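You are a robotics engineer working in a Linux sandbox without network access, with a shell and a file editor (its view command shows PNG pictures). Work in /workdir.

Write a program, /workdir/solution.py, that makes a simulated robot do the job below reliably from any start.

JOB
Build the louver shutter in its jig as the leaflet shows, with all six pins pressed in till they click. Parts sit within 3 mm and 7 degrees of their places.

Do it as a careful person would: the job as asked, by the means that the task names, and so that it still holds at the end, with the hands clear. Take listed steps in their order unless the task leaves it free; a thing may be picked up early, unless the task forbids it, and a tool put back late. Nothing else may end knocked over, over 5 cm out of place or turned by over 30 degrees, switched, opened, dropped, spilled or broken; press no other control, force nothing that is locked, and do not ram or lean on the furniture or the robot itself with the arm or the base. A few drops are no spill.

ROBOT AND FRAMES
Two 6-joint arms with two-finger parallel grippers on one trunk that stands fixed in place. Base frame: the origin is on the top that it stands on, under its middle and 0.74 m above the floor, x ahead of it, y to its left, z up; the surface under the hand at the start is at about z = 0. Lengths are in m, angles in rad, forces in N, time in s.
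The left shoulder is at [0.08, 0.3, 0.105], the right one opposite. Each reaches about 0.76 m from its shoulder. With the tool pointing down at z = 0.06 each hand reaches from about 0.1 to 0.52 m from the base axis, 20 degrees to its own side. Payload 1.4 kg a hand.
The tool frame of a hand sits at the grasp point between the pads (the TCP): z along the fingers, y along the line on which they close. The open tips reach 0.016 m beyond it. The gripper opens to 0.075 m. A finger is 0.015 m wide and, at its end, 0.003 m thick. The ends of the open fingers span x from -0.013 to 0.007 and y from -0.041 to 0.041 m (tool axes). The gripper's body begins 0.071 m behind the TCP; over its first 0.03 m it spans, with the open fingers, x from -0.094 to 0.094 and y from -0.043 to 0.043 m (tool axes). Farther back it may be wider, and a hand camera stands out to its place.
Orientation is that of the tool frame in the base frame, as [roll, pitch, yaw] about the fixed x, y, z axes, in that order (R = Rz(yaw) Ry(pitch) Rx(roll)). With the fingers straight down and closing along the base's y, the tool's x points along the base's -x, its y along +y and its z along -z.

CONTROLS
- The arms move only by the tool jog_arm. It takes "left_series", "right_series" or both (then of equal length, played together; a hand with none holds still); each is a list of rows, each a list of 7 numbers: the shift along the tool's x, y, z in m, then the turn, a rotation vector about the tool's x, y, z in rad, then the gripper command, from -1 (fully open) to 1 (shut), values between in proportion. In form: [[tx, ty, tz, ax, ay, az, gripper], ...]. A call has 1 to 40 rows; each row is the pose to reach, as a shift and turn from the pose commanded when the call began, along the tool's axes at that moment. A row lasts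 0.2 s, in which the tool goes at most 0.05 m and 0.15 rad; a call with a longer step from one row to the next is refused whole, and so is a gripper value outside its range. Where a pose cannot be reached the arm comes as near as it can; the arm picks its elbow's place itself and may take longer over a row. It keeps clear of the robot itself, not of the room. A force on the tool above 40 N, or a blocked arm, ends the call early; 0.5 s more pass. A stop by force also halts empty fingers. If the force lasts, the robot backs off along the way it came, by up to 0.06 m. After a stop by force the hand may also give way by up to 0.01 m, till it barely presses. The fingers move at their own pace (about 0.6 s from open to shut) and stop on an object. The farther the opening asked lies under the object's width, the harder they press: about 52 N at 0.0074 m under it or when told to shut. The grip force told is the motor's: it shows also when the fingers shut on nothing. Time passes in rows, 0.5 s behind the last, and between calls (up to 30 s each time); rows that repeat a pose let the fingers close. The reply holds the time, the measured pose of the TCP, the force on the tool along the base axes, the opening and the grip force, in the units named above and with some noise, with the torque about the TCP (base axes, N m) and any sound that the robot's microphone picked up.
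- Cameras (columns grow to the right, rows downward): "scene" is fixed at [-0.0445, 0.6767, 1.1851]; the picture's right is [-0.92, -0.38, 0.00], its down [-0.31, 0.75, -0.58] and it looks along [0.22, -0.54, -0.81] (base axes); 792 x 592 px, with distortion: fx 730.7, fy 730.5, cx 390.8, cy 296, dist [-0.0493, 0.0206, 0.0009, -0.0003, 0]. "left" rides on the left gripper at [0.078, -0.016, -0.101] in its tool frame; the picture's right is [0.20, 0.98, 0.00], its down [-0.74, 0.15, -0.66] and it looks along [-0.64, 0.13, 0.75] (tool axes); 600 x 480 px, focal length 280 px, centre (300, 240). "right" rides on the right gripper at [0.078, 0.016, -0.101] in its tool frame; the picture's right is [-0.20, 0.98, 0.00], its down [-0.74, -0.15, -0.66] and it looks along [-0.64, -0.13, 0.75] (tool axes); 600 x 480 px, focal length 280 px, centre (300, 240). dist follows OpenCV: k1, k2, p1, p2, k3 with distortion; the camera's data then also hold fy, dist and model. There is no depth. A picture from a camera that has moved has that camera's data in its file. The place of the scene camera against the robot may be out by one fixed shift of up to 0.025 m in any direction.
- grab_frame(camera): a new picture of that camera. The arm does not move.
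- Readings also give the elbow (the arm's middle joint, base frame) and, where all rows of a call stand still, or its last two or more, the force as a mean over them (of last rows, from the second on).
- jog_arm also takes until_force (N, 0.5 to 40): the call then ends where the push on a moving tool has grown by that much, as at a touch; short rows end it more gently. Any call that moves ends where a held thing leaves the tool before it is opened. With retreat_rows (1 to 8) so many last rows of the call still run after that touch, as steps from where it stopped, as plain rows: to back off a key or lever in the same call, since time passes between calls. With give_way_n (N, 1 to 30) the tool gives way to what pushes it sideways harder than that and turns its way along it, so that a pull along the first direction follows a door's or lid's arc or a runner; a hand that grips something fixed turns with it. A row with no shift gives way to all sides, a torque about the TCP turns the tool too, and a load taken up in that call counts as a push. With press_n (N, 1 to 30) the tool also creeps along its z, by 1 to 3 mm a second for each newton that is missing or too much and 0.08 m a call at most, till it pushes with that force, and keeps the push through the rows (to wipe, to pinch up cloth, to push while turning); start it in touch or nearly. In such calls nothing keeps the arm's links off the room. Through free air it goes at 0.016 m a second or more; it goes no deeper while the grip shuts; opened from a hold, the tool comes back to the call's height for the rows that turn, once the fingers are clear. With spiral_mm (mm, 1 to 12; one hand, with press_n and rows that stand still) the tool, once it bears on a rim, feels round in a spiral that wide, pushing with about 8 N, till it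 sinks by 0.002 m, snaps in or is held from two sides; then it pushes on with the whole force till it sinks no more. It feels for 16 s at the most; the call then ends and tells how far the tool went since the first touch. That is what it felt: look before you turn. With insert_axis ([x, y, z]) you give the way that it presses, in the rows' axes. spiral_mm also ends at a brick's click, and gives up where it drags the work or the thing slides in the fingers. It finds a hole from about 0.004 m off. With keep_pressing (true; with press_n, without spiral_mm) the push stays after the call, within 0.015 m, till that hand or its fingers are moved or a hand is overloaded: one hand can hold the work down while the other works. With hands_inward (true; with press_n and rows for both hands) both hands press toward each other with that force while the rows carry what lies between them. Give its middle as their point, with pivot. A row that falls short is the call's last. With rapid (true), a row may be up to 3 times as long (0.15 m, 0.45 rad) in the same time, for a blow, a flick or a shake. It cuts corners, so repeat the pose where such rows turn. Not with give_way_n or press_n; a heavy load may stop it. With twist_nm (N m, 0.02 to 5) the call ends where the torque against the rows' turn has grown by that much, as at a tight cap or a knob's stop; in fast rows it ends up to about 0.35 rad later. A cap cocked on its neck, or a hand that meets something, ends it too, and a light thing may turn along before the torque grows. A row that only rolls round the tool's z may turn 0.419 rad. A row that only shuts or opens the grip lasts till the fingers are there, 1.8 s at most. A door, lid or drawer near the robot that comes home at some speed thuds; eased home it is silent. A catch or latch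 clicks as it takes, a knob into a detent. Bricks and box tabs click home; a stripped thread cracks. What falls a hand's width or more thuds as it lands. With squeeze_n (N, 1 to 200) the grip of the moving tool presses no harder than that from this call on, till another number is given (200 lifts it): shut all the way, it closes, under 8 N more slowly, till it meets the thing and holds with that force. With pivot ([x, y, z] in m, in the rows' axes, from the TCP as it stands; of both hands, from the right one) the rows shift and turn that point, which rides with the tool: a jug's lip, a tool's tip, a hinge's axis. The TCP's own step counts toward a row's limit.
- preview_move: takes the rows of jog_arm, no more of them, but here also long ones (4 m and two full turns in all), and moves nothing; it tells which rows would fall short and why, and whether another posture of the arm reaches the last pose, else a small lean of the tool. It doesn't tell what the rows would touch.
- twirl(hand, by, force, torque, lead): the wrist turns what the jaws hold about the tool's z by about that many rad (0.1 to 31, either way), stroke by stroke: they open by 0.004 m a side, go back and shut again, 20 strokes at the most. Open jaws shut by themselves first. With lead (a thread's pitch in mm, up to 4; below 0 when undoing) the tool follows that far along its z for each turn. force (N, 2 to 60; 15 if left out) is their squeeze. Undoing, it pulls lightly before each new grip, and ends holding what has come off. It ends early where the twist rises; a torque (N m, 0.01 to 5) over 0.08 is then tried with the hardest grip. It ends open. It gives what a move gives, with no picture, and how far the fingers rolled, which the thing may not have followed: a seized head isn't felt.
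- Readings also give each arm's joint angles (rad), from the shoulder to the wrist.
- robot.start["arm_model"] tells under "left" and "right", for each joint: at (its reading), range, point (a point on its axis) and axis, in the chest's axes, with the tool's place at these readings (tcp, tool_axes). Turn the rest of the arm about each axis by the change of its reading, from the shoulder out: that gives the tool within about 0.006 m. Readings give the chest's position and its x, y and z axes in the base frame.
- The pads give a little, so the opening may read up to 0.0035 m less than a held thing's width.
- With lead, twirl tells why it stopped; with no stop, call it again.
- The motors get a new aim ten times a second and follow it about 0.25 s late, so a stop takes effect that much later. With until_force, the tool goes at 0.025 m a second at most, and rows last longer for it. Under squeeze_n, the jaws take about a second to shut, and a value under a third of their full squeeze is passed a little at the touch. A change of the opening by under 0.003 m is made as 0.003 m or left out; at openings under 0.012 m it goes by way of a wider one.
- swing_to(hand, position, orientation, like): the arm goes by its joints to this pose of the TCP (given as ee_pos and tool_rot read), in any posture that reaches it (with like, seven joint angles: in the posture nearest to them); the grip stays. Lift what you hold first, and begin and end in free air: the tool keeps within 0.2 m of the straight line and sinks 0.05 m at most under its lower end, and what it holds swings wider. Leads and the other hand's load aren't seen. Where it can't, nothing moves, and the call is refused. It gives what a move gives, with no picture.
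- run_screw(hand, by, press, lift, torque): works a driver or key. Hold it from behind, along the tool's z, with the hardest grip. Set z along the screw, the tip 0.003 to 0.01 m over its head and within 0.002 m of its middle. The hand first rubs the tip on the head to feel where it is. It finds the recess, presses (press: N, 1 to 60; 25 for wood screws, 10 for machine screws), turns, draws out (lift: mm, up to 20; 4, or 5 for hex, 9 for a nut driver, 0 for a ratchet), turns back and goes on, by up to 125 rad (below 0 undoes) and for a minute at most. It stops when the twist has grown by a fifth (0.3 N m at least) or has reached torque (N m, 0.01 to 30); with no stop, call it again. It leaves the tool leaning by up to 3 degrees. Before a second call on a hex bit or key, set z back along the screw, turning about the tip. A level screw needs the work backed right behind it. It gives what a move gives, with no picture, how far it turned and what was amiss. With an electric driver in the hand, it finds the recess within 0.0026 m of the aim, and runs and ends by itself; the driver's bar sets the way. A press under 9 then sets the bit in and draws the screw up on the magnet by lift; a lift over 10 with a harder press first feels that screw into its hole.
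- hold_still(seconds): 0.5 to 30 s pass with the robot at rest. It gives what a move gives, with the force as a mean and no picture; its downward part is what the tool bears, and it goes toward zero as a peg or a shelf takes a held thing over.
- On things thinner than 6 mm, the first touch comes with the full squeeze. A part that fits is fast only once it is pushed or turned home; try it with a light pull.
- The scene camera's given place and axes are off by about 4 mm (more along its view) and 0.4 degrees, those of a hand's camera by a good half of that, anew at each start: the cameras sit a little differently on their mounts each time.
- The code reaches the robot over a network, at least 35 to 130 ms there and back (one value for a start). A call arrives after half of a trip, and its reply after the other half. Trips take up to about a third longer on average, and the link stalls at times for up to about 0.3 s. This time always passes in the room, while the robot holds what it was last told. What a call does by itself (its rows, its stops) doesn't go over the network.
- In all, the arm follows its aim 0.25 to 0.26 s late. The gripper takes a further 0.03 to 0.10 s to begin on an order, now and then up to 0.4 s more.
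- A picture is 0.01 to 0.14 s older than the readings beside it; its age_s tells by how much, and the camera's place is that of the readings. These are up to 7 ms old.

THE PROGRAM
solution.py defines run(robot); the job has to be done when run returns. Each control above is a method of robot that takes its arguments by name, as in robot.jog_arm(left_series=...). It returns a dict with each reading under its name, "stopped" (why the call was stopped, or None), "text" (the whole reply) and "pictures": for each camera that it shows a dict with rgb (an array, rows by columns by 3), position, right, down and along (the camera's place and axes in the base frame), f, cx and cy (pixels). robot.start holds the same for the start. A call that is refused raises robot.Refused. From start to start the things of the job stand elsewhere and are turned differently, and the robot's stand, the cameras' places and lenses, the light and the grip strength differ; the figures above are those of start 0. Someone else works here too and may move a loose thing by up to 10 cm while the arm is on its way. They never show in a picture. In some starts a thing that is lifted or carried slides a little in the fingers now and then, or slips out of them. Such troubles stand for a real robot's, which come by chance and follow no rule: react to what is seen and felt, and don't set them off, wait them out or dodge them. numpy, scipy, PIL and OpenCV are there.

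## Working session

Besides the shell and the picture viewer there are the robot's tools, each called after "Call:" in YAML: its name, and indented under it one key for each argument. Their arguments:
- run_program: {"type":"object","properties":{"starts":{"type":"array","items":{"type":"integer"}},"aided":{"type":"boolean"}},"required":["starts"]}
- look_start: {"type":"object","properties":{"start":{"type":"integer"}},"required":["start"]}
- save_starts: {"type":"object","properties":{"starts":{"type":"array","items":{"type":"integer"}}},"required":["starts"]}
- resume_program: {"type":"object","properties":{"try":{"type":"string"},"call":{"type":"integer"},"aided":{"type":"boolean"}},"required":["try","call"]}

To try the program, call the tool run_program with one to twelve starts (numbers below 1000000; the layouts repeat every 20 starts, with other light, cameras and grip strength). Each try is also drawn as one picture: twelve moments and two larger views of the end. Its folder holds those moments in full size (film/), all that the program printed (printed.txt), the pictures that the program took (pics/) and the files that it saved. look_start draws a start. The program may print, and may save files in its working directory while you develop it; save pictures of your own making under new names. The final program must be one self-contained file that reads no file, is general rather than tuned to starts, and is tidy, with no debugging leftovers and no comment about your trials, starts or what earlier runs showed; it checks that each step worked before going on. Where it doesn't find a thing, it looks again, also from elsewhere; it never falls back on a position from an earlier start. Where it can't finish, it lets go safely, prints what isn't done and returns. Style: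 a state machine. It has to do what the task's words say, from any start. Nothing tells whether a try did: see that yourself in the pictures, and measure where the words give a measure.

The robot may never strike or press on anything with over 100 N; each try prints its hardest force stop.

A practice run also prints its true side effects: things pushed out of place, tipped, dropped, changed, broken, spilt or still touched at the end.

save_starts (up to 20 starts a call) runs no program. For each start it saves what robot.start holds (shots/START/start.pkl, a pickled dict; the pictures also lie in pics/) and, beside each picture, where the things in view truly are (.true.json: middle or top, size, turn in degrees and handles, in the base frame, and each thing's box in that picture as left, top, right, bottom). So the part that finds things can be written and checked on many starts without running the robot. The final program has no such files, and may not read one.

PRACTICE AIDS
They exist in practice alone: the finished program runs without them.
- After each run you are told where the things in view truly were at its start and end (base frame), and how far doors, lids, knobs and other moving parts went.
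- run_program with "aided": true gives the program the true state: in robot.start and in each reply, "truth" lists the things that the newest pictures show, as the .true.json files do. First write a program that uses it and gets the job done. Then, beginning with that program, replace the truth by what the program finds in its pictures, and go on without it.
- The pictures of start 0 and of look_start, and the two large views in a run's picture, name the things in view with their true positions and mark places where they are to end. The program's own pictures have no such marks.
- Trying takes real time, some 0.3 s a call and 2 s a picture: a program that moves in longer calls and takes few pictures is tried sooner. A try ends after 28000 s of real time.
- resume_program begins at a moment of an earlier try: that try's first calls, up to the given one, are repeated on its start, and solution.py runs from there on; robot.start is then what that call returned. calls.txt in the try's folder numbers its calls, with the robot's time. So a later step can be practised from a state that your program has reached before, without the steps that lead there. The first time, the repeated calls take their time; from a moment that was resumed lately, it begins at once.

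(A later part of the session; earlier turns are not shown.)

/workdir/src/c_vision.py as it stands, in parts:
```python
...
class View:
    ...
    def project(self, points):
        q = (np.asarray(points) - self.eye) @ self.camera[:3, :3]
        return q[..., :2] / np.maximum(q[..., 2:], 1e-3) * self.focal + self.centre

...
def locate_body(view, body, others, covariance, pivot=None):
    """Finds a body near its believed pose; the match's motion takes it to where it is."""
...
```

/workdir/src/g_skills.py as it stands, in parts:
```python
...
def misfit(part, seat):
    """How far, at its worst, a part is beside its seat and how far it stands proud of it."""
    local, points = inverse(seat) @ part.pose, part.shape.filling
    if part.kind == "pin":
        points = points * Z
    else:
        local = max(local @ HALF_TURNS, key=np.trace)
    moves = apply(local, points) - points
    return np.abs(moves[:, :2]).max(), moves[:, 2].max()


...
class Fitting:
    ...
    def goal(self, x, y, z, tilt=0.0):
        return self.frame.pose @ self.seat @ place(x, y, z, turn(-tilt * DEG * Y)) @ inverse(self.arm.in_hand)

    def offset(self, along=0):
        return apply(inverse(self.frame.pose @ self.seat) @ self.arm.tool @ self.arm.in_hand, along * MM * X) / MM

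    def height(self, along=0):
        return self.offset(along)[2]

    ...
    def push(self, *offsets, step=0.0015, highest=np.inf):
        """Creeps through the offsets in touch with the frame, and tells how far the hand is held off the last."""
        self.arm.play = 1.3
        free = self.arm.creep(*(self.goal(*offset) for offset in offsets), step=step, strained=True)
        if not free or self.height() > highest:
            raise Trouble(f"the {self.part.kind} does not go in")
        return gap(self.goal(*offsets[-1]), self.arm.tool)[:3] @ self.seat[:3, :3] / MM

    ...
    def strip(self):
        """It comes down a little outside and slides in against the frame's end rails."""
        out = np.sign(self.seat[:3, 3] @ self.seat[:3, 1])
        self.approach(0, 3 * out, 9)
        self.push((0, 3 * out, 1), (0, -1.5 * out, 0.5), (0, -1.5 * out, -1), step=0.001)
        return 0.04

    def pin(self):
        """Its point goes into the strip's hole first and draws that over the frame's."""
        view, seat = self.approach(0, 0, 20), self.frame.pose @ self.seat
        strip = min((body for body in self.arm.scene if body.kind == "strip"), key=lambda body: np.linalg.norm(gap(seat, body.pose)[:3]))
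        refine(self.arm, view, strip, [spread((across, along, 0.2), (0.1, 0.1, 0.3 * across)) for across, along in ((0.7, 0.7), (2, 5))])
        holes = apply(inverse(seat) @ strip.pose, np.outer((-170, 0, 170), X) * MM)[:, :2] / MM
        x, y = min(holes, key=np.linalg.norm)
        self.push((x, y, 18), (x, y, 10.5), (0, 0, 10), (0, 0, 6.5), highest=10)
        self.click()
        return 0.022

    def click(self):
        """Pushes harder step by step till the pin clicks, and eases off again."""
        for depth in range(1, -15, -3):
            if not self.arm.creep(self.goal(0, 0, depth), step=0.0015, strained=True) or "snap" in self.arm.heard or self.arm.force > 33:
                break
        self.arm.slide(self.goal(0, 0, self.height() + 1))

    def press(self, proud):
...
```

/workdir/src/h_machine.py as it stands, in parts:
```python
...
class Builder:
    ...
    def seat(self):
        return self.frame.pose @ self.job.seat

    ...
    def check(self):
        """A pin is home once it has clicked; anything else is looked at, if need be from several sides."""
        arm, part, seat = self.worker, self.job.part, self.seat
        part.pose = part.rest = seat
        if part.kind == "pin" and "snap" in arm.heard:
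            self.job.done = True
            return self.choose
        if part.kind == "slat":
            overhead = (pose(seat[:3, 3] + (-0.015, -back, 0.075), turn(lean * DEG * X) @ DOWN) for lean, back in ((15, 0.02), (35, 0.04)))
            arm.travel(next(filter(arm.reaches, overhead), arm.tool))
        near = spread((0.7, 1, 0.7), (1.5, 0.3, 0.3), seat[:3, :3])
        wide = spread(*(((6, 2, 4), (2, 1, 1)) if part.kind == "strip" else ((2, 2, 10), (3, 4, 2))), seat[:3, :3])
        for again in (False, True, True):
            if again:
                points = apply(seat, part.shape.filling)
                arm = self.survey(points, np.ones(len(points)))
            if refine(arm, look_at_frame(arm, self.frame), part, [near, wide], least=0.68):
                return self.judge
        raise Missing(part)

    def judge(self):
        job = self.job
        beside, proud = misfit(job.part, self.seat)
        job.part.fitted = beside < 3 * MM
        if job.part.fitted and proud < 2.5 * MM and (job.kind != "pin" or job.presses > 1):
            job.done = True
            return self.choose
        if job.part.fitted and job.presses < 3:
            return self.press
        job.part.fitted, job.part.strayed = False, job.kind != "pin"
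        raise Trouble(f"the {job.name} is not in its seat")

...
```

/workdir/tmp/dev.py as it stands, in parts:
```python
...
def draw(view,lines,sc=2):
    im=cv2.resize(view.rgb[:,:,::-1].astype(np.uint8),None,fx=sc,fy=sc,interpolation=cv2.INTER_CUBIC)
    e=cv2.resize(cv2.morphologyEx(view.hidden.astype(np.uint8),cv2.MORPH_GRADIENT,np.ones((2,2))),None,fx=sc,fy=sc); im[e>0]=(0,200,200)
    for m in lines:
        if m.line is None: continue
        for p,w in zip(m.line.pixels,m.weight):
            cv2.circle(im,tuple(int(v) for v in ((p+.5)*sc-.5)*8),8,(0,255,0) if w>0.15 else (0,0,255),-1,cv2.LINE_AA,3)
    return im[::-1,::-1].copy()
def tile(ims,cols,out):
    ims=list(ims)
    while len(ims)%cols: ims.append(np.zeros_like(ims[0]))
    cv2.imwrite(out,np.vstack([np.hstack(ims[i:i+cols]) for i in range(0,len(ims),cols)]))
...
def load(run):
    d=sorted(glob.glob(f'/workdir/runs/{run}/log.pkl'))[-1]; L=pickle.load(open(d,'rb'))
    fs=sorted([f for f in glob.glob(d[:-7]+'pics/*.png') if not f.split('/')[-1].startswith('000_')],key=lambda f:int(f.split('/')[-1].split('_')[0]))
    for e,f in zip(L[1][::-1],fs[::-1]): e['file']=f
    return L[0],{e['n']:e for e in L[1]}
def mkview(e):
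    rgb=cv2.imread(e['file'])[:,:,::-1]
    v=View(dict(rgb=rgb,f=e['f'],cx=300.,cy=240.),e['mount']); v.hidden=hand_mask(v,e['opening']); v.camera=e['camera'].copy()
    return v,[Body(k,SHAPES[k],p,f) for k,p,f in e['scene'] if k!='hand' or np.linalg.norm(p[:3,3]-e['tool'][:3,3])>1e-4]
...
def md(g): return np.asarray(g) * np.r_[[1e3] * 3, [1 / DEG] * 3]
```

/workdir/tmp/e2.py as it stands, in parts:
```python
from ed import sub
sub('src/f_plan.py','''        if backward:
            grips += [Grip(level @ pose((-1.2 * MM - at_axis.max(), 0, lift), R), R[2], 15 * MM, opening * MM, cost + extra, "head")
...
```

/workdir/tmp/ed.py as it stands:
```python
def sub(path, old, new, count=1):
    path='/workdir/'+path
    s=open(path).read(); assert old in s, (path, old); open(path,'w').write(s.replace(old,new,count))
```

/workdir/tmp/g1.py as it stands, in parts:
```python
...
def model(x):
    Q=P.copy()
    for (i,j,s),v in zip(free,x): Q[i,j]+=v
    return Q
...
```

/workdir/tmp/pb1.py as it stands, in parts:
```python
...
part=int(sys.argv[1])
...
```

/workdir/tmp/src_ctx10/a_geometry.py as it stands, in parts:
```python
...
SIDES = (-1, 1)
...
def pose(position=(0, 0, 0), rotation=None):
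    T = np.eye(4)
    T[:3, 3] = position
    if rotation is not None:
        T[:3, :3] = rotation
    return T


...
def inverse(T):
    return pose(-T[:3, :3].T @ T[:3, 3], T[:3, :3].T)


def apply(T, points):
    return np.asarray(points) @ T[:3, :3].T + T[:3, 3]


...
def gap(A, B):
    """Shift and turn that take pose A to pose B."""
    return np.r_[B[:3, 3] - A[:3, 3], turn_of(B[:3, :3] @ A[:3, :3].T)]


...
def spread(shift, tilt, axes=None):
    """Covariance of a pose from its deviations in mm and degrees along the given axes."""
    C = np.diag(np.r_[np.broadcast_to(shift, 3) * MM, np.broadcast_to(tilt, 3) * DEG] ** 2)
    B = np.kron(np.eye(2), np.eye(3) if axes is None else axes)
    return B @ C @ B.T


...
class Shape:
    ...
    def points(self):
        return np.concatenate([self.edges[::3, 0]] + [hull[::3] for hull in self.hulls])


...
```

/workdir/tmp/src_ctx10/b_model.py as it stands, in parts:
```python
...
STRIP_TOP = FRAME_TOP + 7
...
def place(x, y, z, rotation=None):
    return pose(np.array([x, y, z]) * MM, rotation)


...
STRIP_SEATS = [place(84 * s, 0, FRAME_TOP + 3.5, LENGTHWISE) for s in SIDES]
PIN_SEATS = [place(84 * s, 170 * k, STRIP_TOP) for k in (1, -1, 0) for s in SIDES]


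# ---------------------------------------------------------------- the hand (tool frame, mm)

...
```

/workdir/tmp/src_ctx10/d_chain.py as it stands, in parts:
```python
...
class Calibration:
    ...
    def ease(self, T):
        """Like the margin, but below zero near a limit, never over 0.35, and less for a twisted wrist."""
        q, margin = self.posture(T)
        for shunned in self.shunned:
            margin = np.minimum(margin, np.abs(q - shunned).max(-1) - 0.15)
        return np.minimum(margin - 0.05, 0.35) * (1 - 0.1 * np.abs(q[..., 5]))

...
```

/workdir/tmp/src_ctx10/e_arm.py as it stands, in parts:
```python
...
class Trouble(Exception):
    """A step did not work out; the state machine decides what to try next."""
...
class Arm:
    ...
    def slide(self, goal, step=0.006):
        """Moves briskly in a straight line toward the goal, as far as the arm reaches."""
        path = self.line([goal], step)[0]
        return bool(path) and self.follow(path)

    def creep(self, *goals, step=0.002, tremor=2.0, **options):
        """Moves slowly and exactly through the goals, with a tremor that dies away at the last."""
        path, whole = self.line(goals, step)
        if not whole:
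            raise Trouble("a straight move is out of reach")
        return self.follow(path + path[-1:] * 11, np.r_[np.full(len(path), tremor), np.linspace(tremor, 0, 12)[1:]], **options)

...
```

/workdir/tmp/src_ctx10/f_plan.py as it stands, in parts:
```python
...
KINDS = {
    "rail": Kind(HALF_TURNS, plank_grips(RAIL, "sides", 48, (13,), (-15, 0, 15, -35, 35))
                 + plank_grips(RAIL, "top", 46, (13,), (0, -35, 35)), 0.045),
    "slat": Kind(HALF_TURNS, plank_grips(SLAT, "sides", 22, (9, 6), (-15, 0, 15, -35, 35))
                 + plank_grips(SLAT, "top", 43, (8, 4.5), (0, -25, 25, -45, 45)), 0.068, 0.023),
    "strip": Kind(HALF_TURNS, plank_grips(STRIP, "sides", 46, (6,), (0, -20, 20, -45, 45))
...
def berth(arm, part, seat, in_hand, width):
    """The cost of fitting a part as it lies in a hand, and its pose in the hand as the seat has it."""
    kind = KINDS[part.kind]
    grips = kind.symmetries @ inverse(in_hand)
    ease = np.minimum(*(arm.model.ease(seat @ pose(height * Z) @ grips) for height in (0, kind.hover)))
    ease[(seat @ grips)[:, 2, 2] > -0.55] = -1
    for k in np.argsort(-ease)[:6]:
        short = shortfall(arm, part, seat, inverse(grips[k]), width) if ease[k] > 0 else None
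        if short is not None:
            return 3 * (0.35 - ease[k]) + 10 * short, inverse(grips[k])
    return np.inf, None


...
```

View /workdir/tmp/a.png

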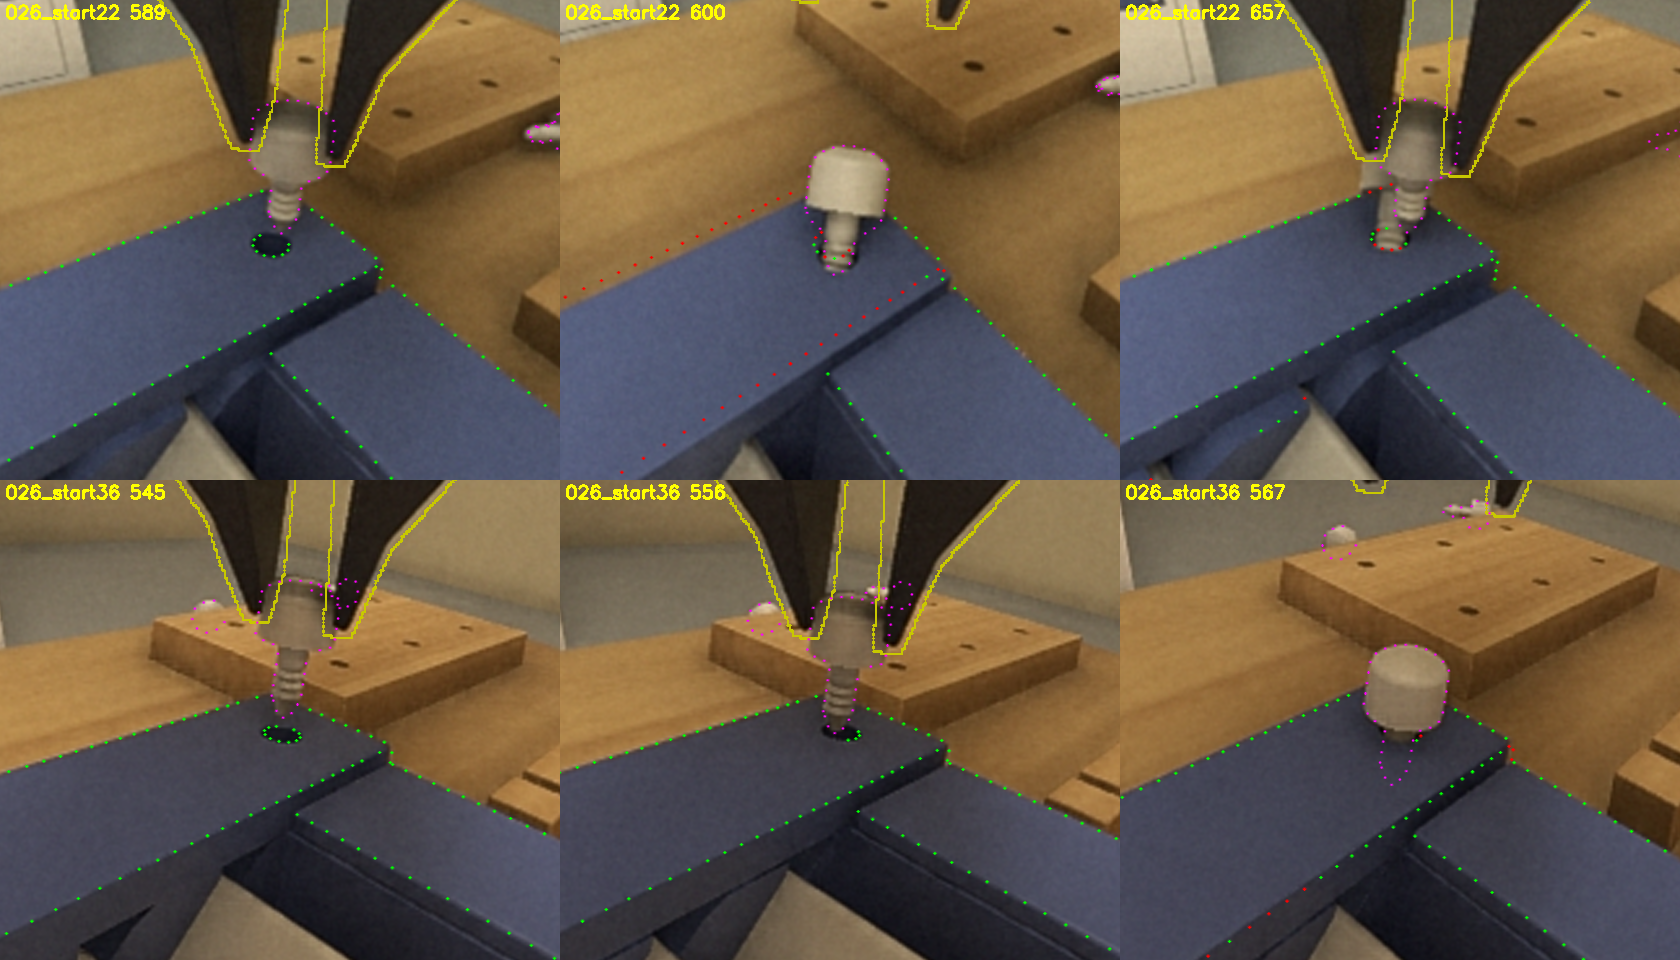

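```bash
cd /workdir/tmp; export OMP_NUM_THREADS=1; python - <<'E'
from ed import sub
sub('src/g_skills.py','''        self.push((0, 3 * out, 1), (0, -1.5 * out, 0.5), (0, -1.5 * out, -1), step=0.001)
''','''        self.push((0, 3 * out, 1), (0, -3 * out, 0.5), (0, -3 * out, -1), step=0.001)
''')
sub('src/g_skills.py','''        """Its point goes into the strip's hole first and draws that over the frame's."""''','''        """Its point goes into the strip's hole first, and takes that along while it feels for the frame's."""''')
sub('src/g_skills.py','''        self.click()
        return 0.022

    def click(self):
        """Pushes harder step by step till the pin clicks, and eases off again."""
        for depth in range(1, -15, -3):
            if not self.arm.creep(self.goal(0, 0, depth), step=0.0015, strained=True) or "snap" in self.arm.heard or self.arm.force > 33:
                break
        self.arm.slide(self.goal(0, 0, self.height() + 1))
''','''        inward, lift = -np.sign(self.seat[0, 3]), []
        for x, y in ((0, 0), (2.5 * inward, 0), (-2.5 * inward, 0), (0, 2), (0, -2), (4.5 * inward, 0)):
            self.push(*[(x, y, z) for z in lift], (x, y, 1.5))
            if self.height() < 6.6:
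                self.click(x, y, -2)
                return 0.022
            lift = [11, 11]
        raise Trouble("the pin does not find the frame's hole")

    def click(self, x, y, first):
        """Pushes harder step by step till the pin clicks or the hand swerves, and eases off again."""
        for depth in range(first, -15, -3):
            if "snap" in self.arm.heard or self.arm.force > 33 or np.linalg.norm(self.offset()[:2] - (x, y)) > 4.5:
                break
            if not self.arm.creep(self.goal(x, y, depth), step=0.0015, strained=True):
                break
        self.arm.slide(self.goal(x, y, self.height() + 1))
''')
sub('src/g_skills.py','''            self.click()
        else:''','''            self.click(0, 0, 1)
        else:''')
sub('src/g_skills.py','''    if part.kind == "pin":
        around, head = obstacles''','''    if part.kind == "pin" and part.pose[2, 2] < 0.7:
        around, head = obstacles''')
sub('src/h_machine.py','job.part.fitted, job.part.strayed = False, job.kind != "pin"','job.part.fitted, job.part.strayed = False, True')
sub('src/h_machine.py','''        near = spread((0.7, 1, 0.7), (1.5, 0.3, 0.3), seat[:3, :3])
        wide = spread(*(((6, 2, 4), (2, 1, 1)) if part.kind == "strip" else ((2, 2, 10), (3, 4, 2))), seat[:3, :3])
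''','''        wider = {"strip": [((6, 2, 4), (2, 1, 1))], "pin": [((2, 2, 6), (4, 4, 1)), ((5, 5, 7), (14, 14, 1))]}
        doubts = [((0.7, 1, 0.7), (1.5, 0.3, 0.3))] + wider.get(part.kind, [((2, 2, 10), (3, 4, 2))])
''')
sub('src/h_machine.py','part, [near, wide], least=0.68)','part, [spread(*doubt, seat[:3, :3]) for doubt in doubts], least=0.68)')
sub('src/b_model.py','for k in (1, -1, 0) for s in SIDES]\n\n\n# ---------------------------------------------------------------- the hand','for k in (-1, 1, 0) for s in (1, -1)]\n\n\n# ---------------------------------------------------------------- the hand')
sub('src/f_plan.py','''    kind = KINDS[part.kind]
    grips = kind.symmetries @ inverse(in_hand)
''','''    kind = KINDS[part.kind]
    stretch = max(np.linalg.norm((seat[:3, 3] - apply(arm.model.base, arm.chain.points[0]))[:2]) - 0.46, 0)
    grips = kind.symmetries @ inverse(in_hand)
''')
sub('src/f_plan.py','return 3 * (0.35 - ease[k]) + 10 * short, inverse','return 3 * (0.35 - ease[k]) + 10 * short + 10 * stretch, inverse')
E
sed -i 's/            lift = \[11, 11\]/            lift = [11]/' ../src/g_skills.py
cat > s3.py <<'E'
from dev import *
V=load('026_start22')[1]; ims=[]
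for n in (600,613,615,617):
    e=V[n]; v,S=mkview(e); fr=S[1]; seat=fr.pose@place(84,-170,STRIP_TOP)
    pin=min((b for b in S if b.kind=='pin'),key=lambda b:np.linalg.norm(b.pose[:3,3]-seat[:3,3])); pin.pose=seat; out=[]
    for d in (((0.7, 1, 0.7), (1.5, 0.3, 0.3)),((2, 2, 6), (4, 4, 1)), ((5, 5, 7), (14, 14, 1))):
        m=locate_body(v,pin,[b for b in S if b is not pin],spread(*d)); out.append('%d %.2f %.0f %s'%(m.count,m.share,m.merit,np.round(md(gap(seat,m.motion@seat)),0)))
    print(n,out); im=draw(v,[m],3); c=((v.size-1-v.project(seat[:3,3]))*3).astype(int); c=np.clip(c,200,np.array(im.shape[1::-1])-200); ims.append(im[c[1]-200:c[1]+200,c[0]-200:c[0]+200])
tile(ims,4,'a.png')
E
rm -f a.png; python s3.py
```

```text
600 ['9 0.19 -30 [ 0. -1.  1.  0.  0. -0.]', '37 0.76 18 [ 2. -2.  7.  1.  0. -0.]', '38 0.79 24 [ 4. -4.  5.  2.  1. -0.]']
613 ['1 0.03 -37 [-0.  0. -0. -0. -0.  0.]', '6 0.29 -10 [ 1. -5. -7.  2.  0. -0.]', '13 0.32 -18 [-1. -9.  0. -8. -5. -0.]']
615 ['1 0.06 -17 [-0. -0. -0.  0. -0.  0.]', '2 0.18 -8 [ 0. -1. -5.  0.  0. -0.]', '7 0.54 -1 [13. -6. -8.  2. -0. -0.]']
617 ['0 0.00 -52 [ 0. -0. -0.  0.  0. -0.]', '7 0.24 -18 [-1. -3. -6.  1. -0. -0.]', '46 0.90 34 [ 9. -6.  9. 16. -2. -0.]']
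```

View /workdir/tmp/a.png

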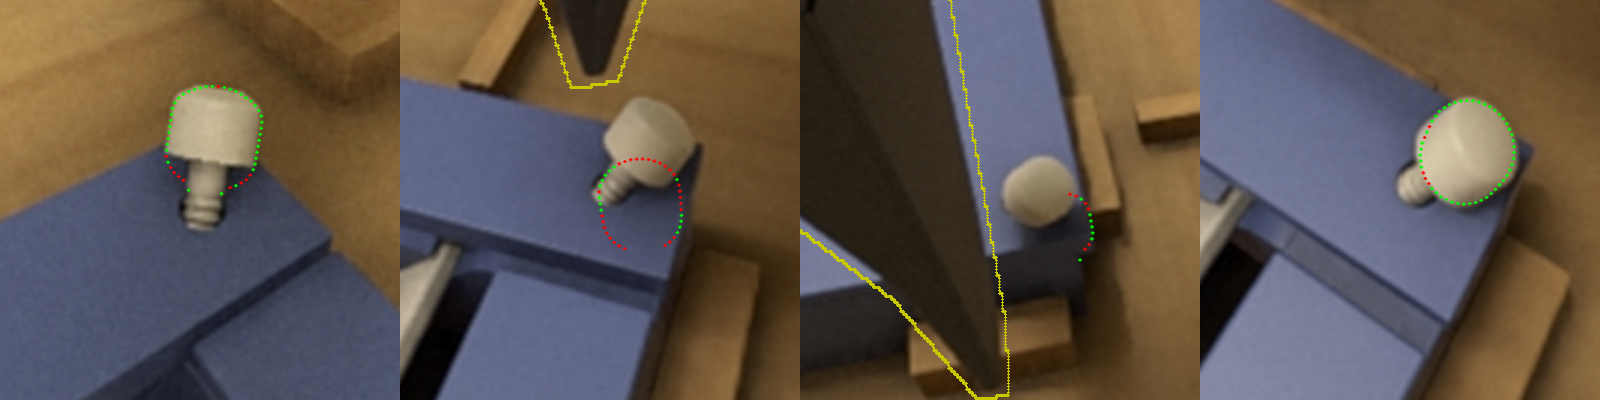

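```bash
cd /workdir; ls; ls src; wc -l src/*; cat build.sh
```

```text
build.sh
dev
pics
runs
shots
solution.py
src
start0
tmp
a_geometry.py
b_model.py
c_vision.py
d_chain.py
e_arm.py
f_plan.py
g_skills.py
h_machine.py
   174 src/a_geometry.py
   167 src/b_model.py
   501 src/c_vision.py
   161 src/d_chain.py
   278 src/e_arm.py
   294 src/f_plan.py
   348 src/g_skills.py
   281 src/h_machine.py
  2204 total
#!/bin/bash
# build.sh [dev files...] : concatenates the modules (and dev files) into solution.py
cd /workdir; cat src/[a-y]_*.py "$@" > solution.py; python -c "import ast;ast.parse(open('solution.py').read())" && wc -l solution.py
```

```bash
cd /workdir; cat src/h_machine.py
```

```text
# ---------------------------------------------------------------- the state machine

class Job:
    """One seat to fill."""

    def __init__(self, kind, seat, name):
        self.kind, self.seat, self.name = kind, seat, name
        self.part, self.done = None, False
        self.presses = self.attempts = 0


class Builder:
    """Each state is a method that does one step and returns the next state.

    find_jig > calibrate > choose > [search, make_room] > fetch > route > [hand_over] > fit > check > judge > [press] > choose ... > finish
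    Any trouble leads to recover, and too much of it to give_up."""

    TOUR = ((0.3, 0.0, 0.0, 0.05, 0.0), (0.24, 0.45, 0.7, 0.0, 0.0), (0.36, 0.7, -0.5, 0.3, 0.0),
            (0.42, 0.85, 0.0, 0.75, 0.0), (0.34, 0.3, 0.2, 0.2, 0.6), (0.28, 0.1, -0.3, 0.1, -0.45))
    GROUND = np.array(list(product(np.arange(-0.2, 0.3, 0.02), np.arange(-0.58, 0.59, 0.02))))
    MOST_STEPS, MOST_SETBACKS, MOST_LOOKS = 400, 10, 14

    def __init__(self, robot):
        self.robot, self.scene = robot, kit()
        self.frame = self.scene[1]
        self.arms = [Arm(robot, side, self.scene) for side in ("left", "right")]
        self.jobs = [Job("rail", RAIL_SEAT, "middle rail")]
        for kind, seats in (("slat", SLAT_SEATS), ("strip", STRIP_SEATS), ("pin", PIN_SEATS)):
            self.jobs += [Job(kind, seat, f"{kind} {k + 1}") for k, seat in enumerate(seats)]
        self.job = self.plan = self.trouble = self.worker = None
        self.lost, self.views = [], []
        self.faults = Trouble, ValueError, cv2.error, robot.Refused
        self.setbacks = self.looks = 0
        self.hopes = {kind: np.full(len(self.GROUND), 0.003) for kind in KINDS}     # where a search is worth while
        self.hopes["pin"][(self.GROUND[:, 0] > -0.15) & (np.abs(self.GROUND[:, 1] + 0.365) < 0.18)] = 1
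        self.patience = {"rail": 0, "slat": 0, "strip": 0, "pin": 8}                # looks to spend while there are other parts

    @property
    def seat(self):
        return self.frame.pose @ self.job.seat

    @property
    def holder(self):
        return next((arm for arm in self.arms if arm.held is not None), None)

    def other(self, arm):
        return self.arms[1 - self.arms.index(arm)]

    def loose(self):
        return [body for body in self.scene if body.kind == self.job.kind and not body.fitted]

    def lose(self, part):
        self.scene.remove(part)
        self.lost.append(part)
        part.fitted = part.aloft = False
        distance = np.linalg.norm(self.GROUND - part.pose[:2, 3], axis=1)
        self.hopes[part.kind] += 3 * np.exp(-(distance / (0.09 + 0.3 * part.shape.boxes[0, 1, 0])) ** 2)
        self.patience[part.kind] = max(self.patience[part.kind], 4)

    def survey(self, targets, weights):
        """Takes the better placed camera to where it sees most of the targets."""
        arm, tool = vantage(self.arms, targets, weights, 0.27)
        self.other(arm).park()
        arm.asked = FULL_OPENING
        arm.travel(tool)
        return arm

    def count_pins(self, view):
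        """Judges anew which pins lie where a view reaches. One is doubted where none was to be had before."""
        self.views = self.views[-9:] + [view]
        shown = [pin for pin in self.loose() if view.shows(view.project(head_of(pin)), 15) and np.linalg.norm(head_of(pin) - view.eye) < 0.3]
        self.scene[:] = [body for body in self.scene if body not in shown]
        around = obstacles(self.arms[0], None)
        for pin in find_pins(self.views, [head_of(pin) for pin in shown] + round_spots(view, around), around):
            pin.doubt += 0.5 * sum(np.linalg.norm(gap(pin.pose, old.pose)[:3]) < 12 * MM for old in self.lost)
            self.scene.append(pin)

    def run(self, state):
        for _ in range(self.MOST_STEPS):
            try:
                state = state()
            except self.faults as trouble:
                self.trouble, state = trouble, self.recover
            if state is None:
                break
        self.finish()

    def find_jig(self):
        """Each arm finds the jig in its first picture, or else from other places above the table."""
        for arm, outward in zip(self.arms, (1, -1)):
            places = [(0.3, 0.3, 0.15), (0.27, 0.17, 0.17), (0.36, 0.24, 0.2)]
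            while not arm.find_jig(arm.picture()):
                if not places:
                    raise Trouble("the jig is not to be seen")
                arm.jog([pose(np.multiply(places.pop(0), (1, outward, 1)), DOWN)])
        return self.calibrate

    def calibrate(self):
        """Each arm looks at the jig from a few postures, well above it, and learns its own errors."""
        for arm, inward in zip(self.arms, (-1, 1)):
            sightings = 0
            for radius, bearing, roll, pitch, lean in self.TOUR:
                R = turn(inward * bearing * Z)
                T = pose(arm.chain.points[0] * (1, 1, 0) + radius * R[:, 0] + 0.14 * Z,
                         R @ turn(inward * lean * X) @ upright(inward * roll, pitch))
                arm.travel(arm.model.base @ T)
                sightings += arm.look().oriented
            arm.park()
            if sightings < 4:
                raise Trouble("the jig is not where it seemed to be")
        return self.choose

    def choose(self):
        job = next((job for job in self.jobs if not job.done), None)
        if job is None:
            return None
        if job is not self.job:
            self.job, self.setbacks, self.looks = job, 0, 0
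        parts = self.loose()
        known = sum(body.kind == job.kind and (body.fitted or body.doubt < 0.8) for body in self.scene)
        if not parts or self.patience[job.kind] > 0 and known < sum(other.kind == job.kind for other in self.jobs):
            return self.search
        self.plan = plan_pick(self.arms, [part for part in parts if part.strayed] or parts, self.seat)
        return self.make_room if self.plan is None else self.fetch

    def make_room(self):
        """The fingers may come closer to the neighbours, and what lies loose is moved away from them."""
        part = min(self.loose(), key=lambda part: part.doubt - part.strayed)
        movable = part.strayed or part.kind == "pin" and part.pose[2, 2] > -0.9
        part.leeway += (0.4 if movable else 1) * MM
        if part.leeway > (2.1 if movable else 3.5) * MM:
            self.lose(part)
            raise Trouble(f"no hand gets at a {part.kind}")
        if movable:
            arm, tool = plan_touch(self.arms, part, top_of(part))
            self.other(arm).park()
            move_aside(arm, part, tool)
        return self.choose

    def search(self):
        """One look at the likeliest place that has not been looked at."""
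        kind, hopes = self.job.kind, self.hopes[self.job.kind]
        self.looks += 1
        self.patience[kind] -= 1
        if self.looks > self.MOST_LOOKS and not self.loose():
            self.trouble = f"no {kind} is to be found"
            return self.give_up
        around = obstacles(self.arms[0], None)
        ground = np.c_[self.GROUND, support(self.GROUND, around) + 2 * MM]
        view = self.survey(ground, hopes).look()
        hopes[in_sight(view, ground, around, 0.28) > 0] *= 0.25
        if kind == "pin":
            self.count_pins(view)
            return self.choose
        part = next(part for part in self.lost if part.kind == kind)
        if not find_plank([view], part, around):
            return self.choose
        part.rest, points = part.pose, apply(part.pose, part.shape.filling)
        if not find_plank([self.survey(points, np.ones(len(points))).look(), view], part, around):
            return self.choose
        self.lost.remove(part)
        self.scene.append(part)
        part.rest, part.strayed, part.leeway = part.pose, True, 0
        return self.judge if part is self.job.part else self.choose

    def fetch(self):
        part, arm, grip = self.plan
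        self.job.part, self.job.attempts = None, 0
        self.other(arm).park()
        pick_up(arm, part, grip)
        return self.route

    def route(self):
        """Decides whether the hand that holds the part can fit it, has to hand it over, or had better take it anew."""
        arm = self.holder
        self.other(arm).park()
        self.job.attempts += 1
        if self.job.attempts > 5:
            return self.put_down
        in_hand = berth(arm, arm.held, self.seat, arm.in_hand, arm.grip.width)[1]
        if in_hand is not None and arm.grip.final:
            arm.hold(arm.held, in_hand)
            return self.fit
        self.plan = plan_pass(arm, self.other(arm), self.seat)
        return self.put_down if self.plan is None else self.hand_over

    def hand_over(self):
        hand_over(self.holder, self.other(self.holder), *self.plan)
        return self.route

    def put_down(self):
        put_down(self.holder)
        raise Trouble("the part has to be taken anew")

    def fit(self):
        self.worker = self.holder
        self.job.part, self.job.presses, self.worker.heard = self.worker.held, 0, ""
        Fitting(self.worker, self.frame, self.job.seat, self.job.part).fit()
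        return self.check

    def check(self):
        """A pin is home once it has clicked; anything else is looked at, if need be from several sides."""
        arm, part, seat = self.worker, self.job.part, self.seat
        part.pose = part.rest = seat
        if part.kind == "pin" and "snap" in arm.heard:
            self.job.done = True
            return self.choose
        if part.kind == "slat":
            overhead = (pose(seat[:3, 3] + (-0.015, -back, 0.075), turn(lean * DEG * X) @ DOWN) for lean, back in ((15, 0.02), (35, 0.04)))
            arm.travel(next(filter(arm.reaches, overhead), arm.tool))
        wider = {"strip": [((6, 2, 4), (2, 1, 1))], "pin": [((2, 2, 6), (4, 4, 1)), ((5, 5, 7), (14, 14, 1))]}
        doubts = [((0.7, 1, 0.7), (1.5, 0.3, 0.3))] + wider.get(part.kind, [((2, 2, 10), (3, 4, 2))])
        for again in (False, True, True):
            if again:
                points = apply(seat, part.shape.filling)
                arm = self.survey(points, np.ones(len(points)))
            if refine(arm, look_at_frame(arm, self.frame), part, [spread(*doubt, seat[:3, :3]) for doubt in doubts], least=0.68):
                return self.judge
        raise Missing(part)

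    def judge(self):
        job = self.job
        beside, proud = misfit(job.part, self.seat)
        job.part.fitted = beside < 3 * MM
        if job.part.fitted and proud < 2.5 * MM and (job.kind != "pin" or job.presses > 1):
            job.done = True
            return self.choose
        if job.part.fitted and job.presses < 3:
            return self.press
        job.part.fitted, job.part.strayed = False, True
        raise Trouble(f"the {job.name} is not in its seat")

    def press(self):
        part = self.job.part
        self.job.presses += 1
        self.worker, tool = plan_touch(self.arms, part, apply(self.seat, part.shape.boxes[:, 1, 2].max() * Z))
        self.worker.in_hand, self.worker.heard = inverse(tool) @ self.seat, ""
        self.other(self.worker).park()
        Fitting(self.worker, self.frame, self.job.seat, part).press(max(misfit(part, self.seat)[1] / MM, 2))
        return self.check

    def recover(self):
        """Gets the hands clear, notes what has gone missing, and takes the job up where it stands."""
        print("trouble:", self.trouble)
        self.setbacks += 1
        if isinstance(self.trouble, Missing):
            self.lose(self.trouble.part)
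        if self.setbacks > self.MOST_SETBACKS:
            return self.give_up
        if self.job is None:
            return self.find_jig
        for arm in self.arms:
            arm.jog([arm.aim] * 2)
            if arm.tool[2, 3] < 0.075:
                arm.rise(0.02)
        if self.holder is not None:
            return self.route
        return self.check if self.job.part is not None and self.job.part.fitted and not self.job.done else self.choose

    def give_up(self):
        print("giving up:", self.trouble)
        return None

    def finish(self):
        """Lays down what is still held, takes the hands clear and tells what is not done."""
        for arm in self.arms if self.job is not None else ():
            for step in [put_down] * 2 + [Arm.park] * 2:
                try:
                    if step is Arm.park or arm.held is not None:
                        step(arm)
                except self.faults as trouble:
                    print("trouble:", trouble)
        undone = [job.name for job in self.jobs if not job.done]
        print("not done: " + ", ".join(undone) if undone else "the shutter is built")


def run(robot):
    builder = Builder(robot)
    builder.run(builder.find_jig)
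```

```bash
cd /workdir; export OMP_NUM_THREADS=1; ./build.sh; cd tmp; timeout 550 python fake2.py 3 0.0 2>&1 | tail -15
```

```text
2204 solution.py
trouble: the slat does not enter its grooves
trouble: the slat does not enter its grooves
trouble: the slat does not enter its grooves
trouble: the slat does not enter its grooves
trouble: the part has to be taken anew
trouble: the slat does not enter its grooves
trouble: the slat does not enter its grooves
trouble: the slat does not enter its grooves
trouble: the slat does not enter its grooves
trouble: the slat does not enter its grooves
trouble: the part has to be taken anew
giving up: the part has to be taken anew
not done: slat 1, slat 2, slat 3, slat 4, slat 5, slat 6, slat 7, slat 8, slat 9, slat 10, strip 1, strip 2, pin 1, pin 2, pin 3, pin 4, pin 5, pin 6
16.581035375595093
```

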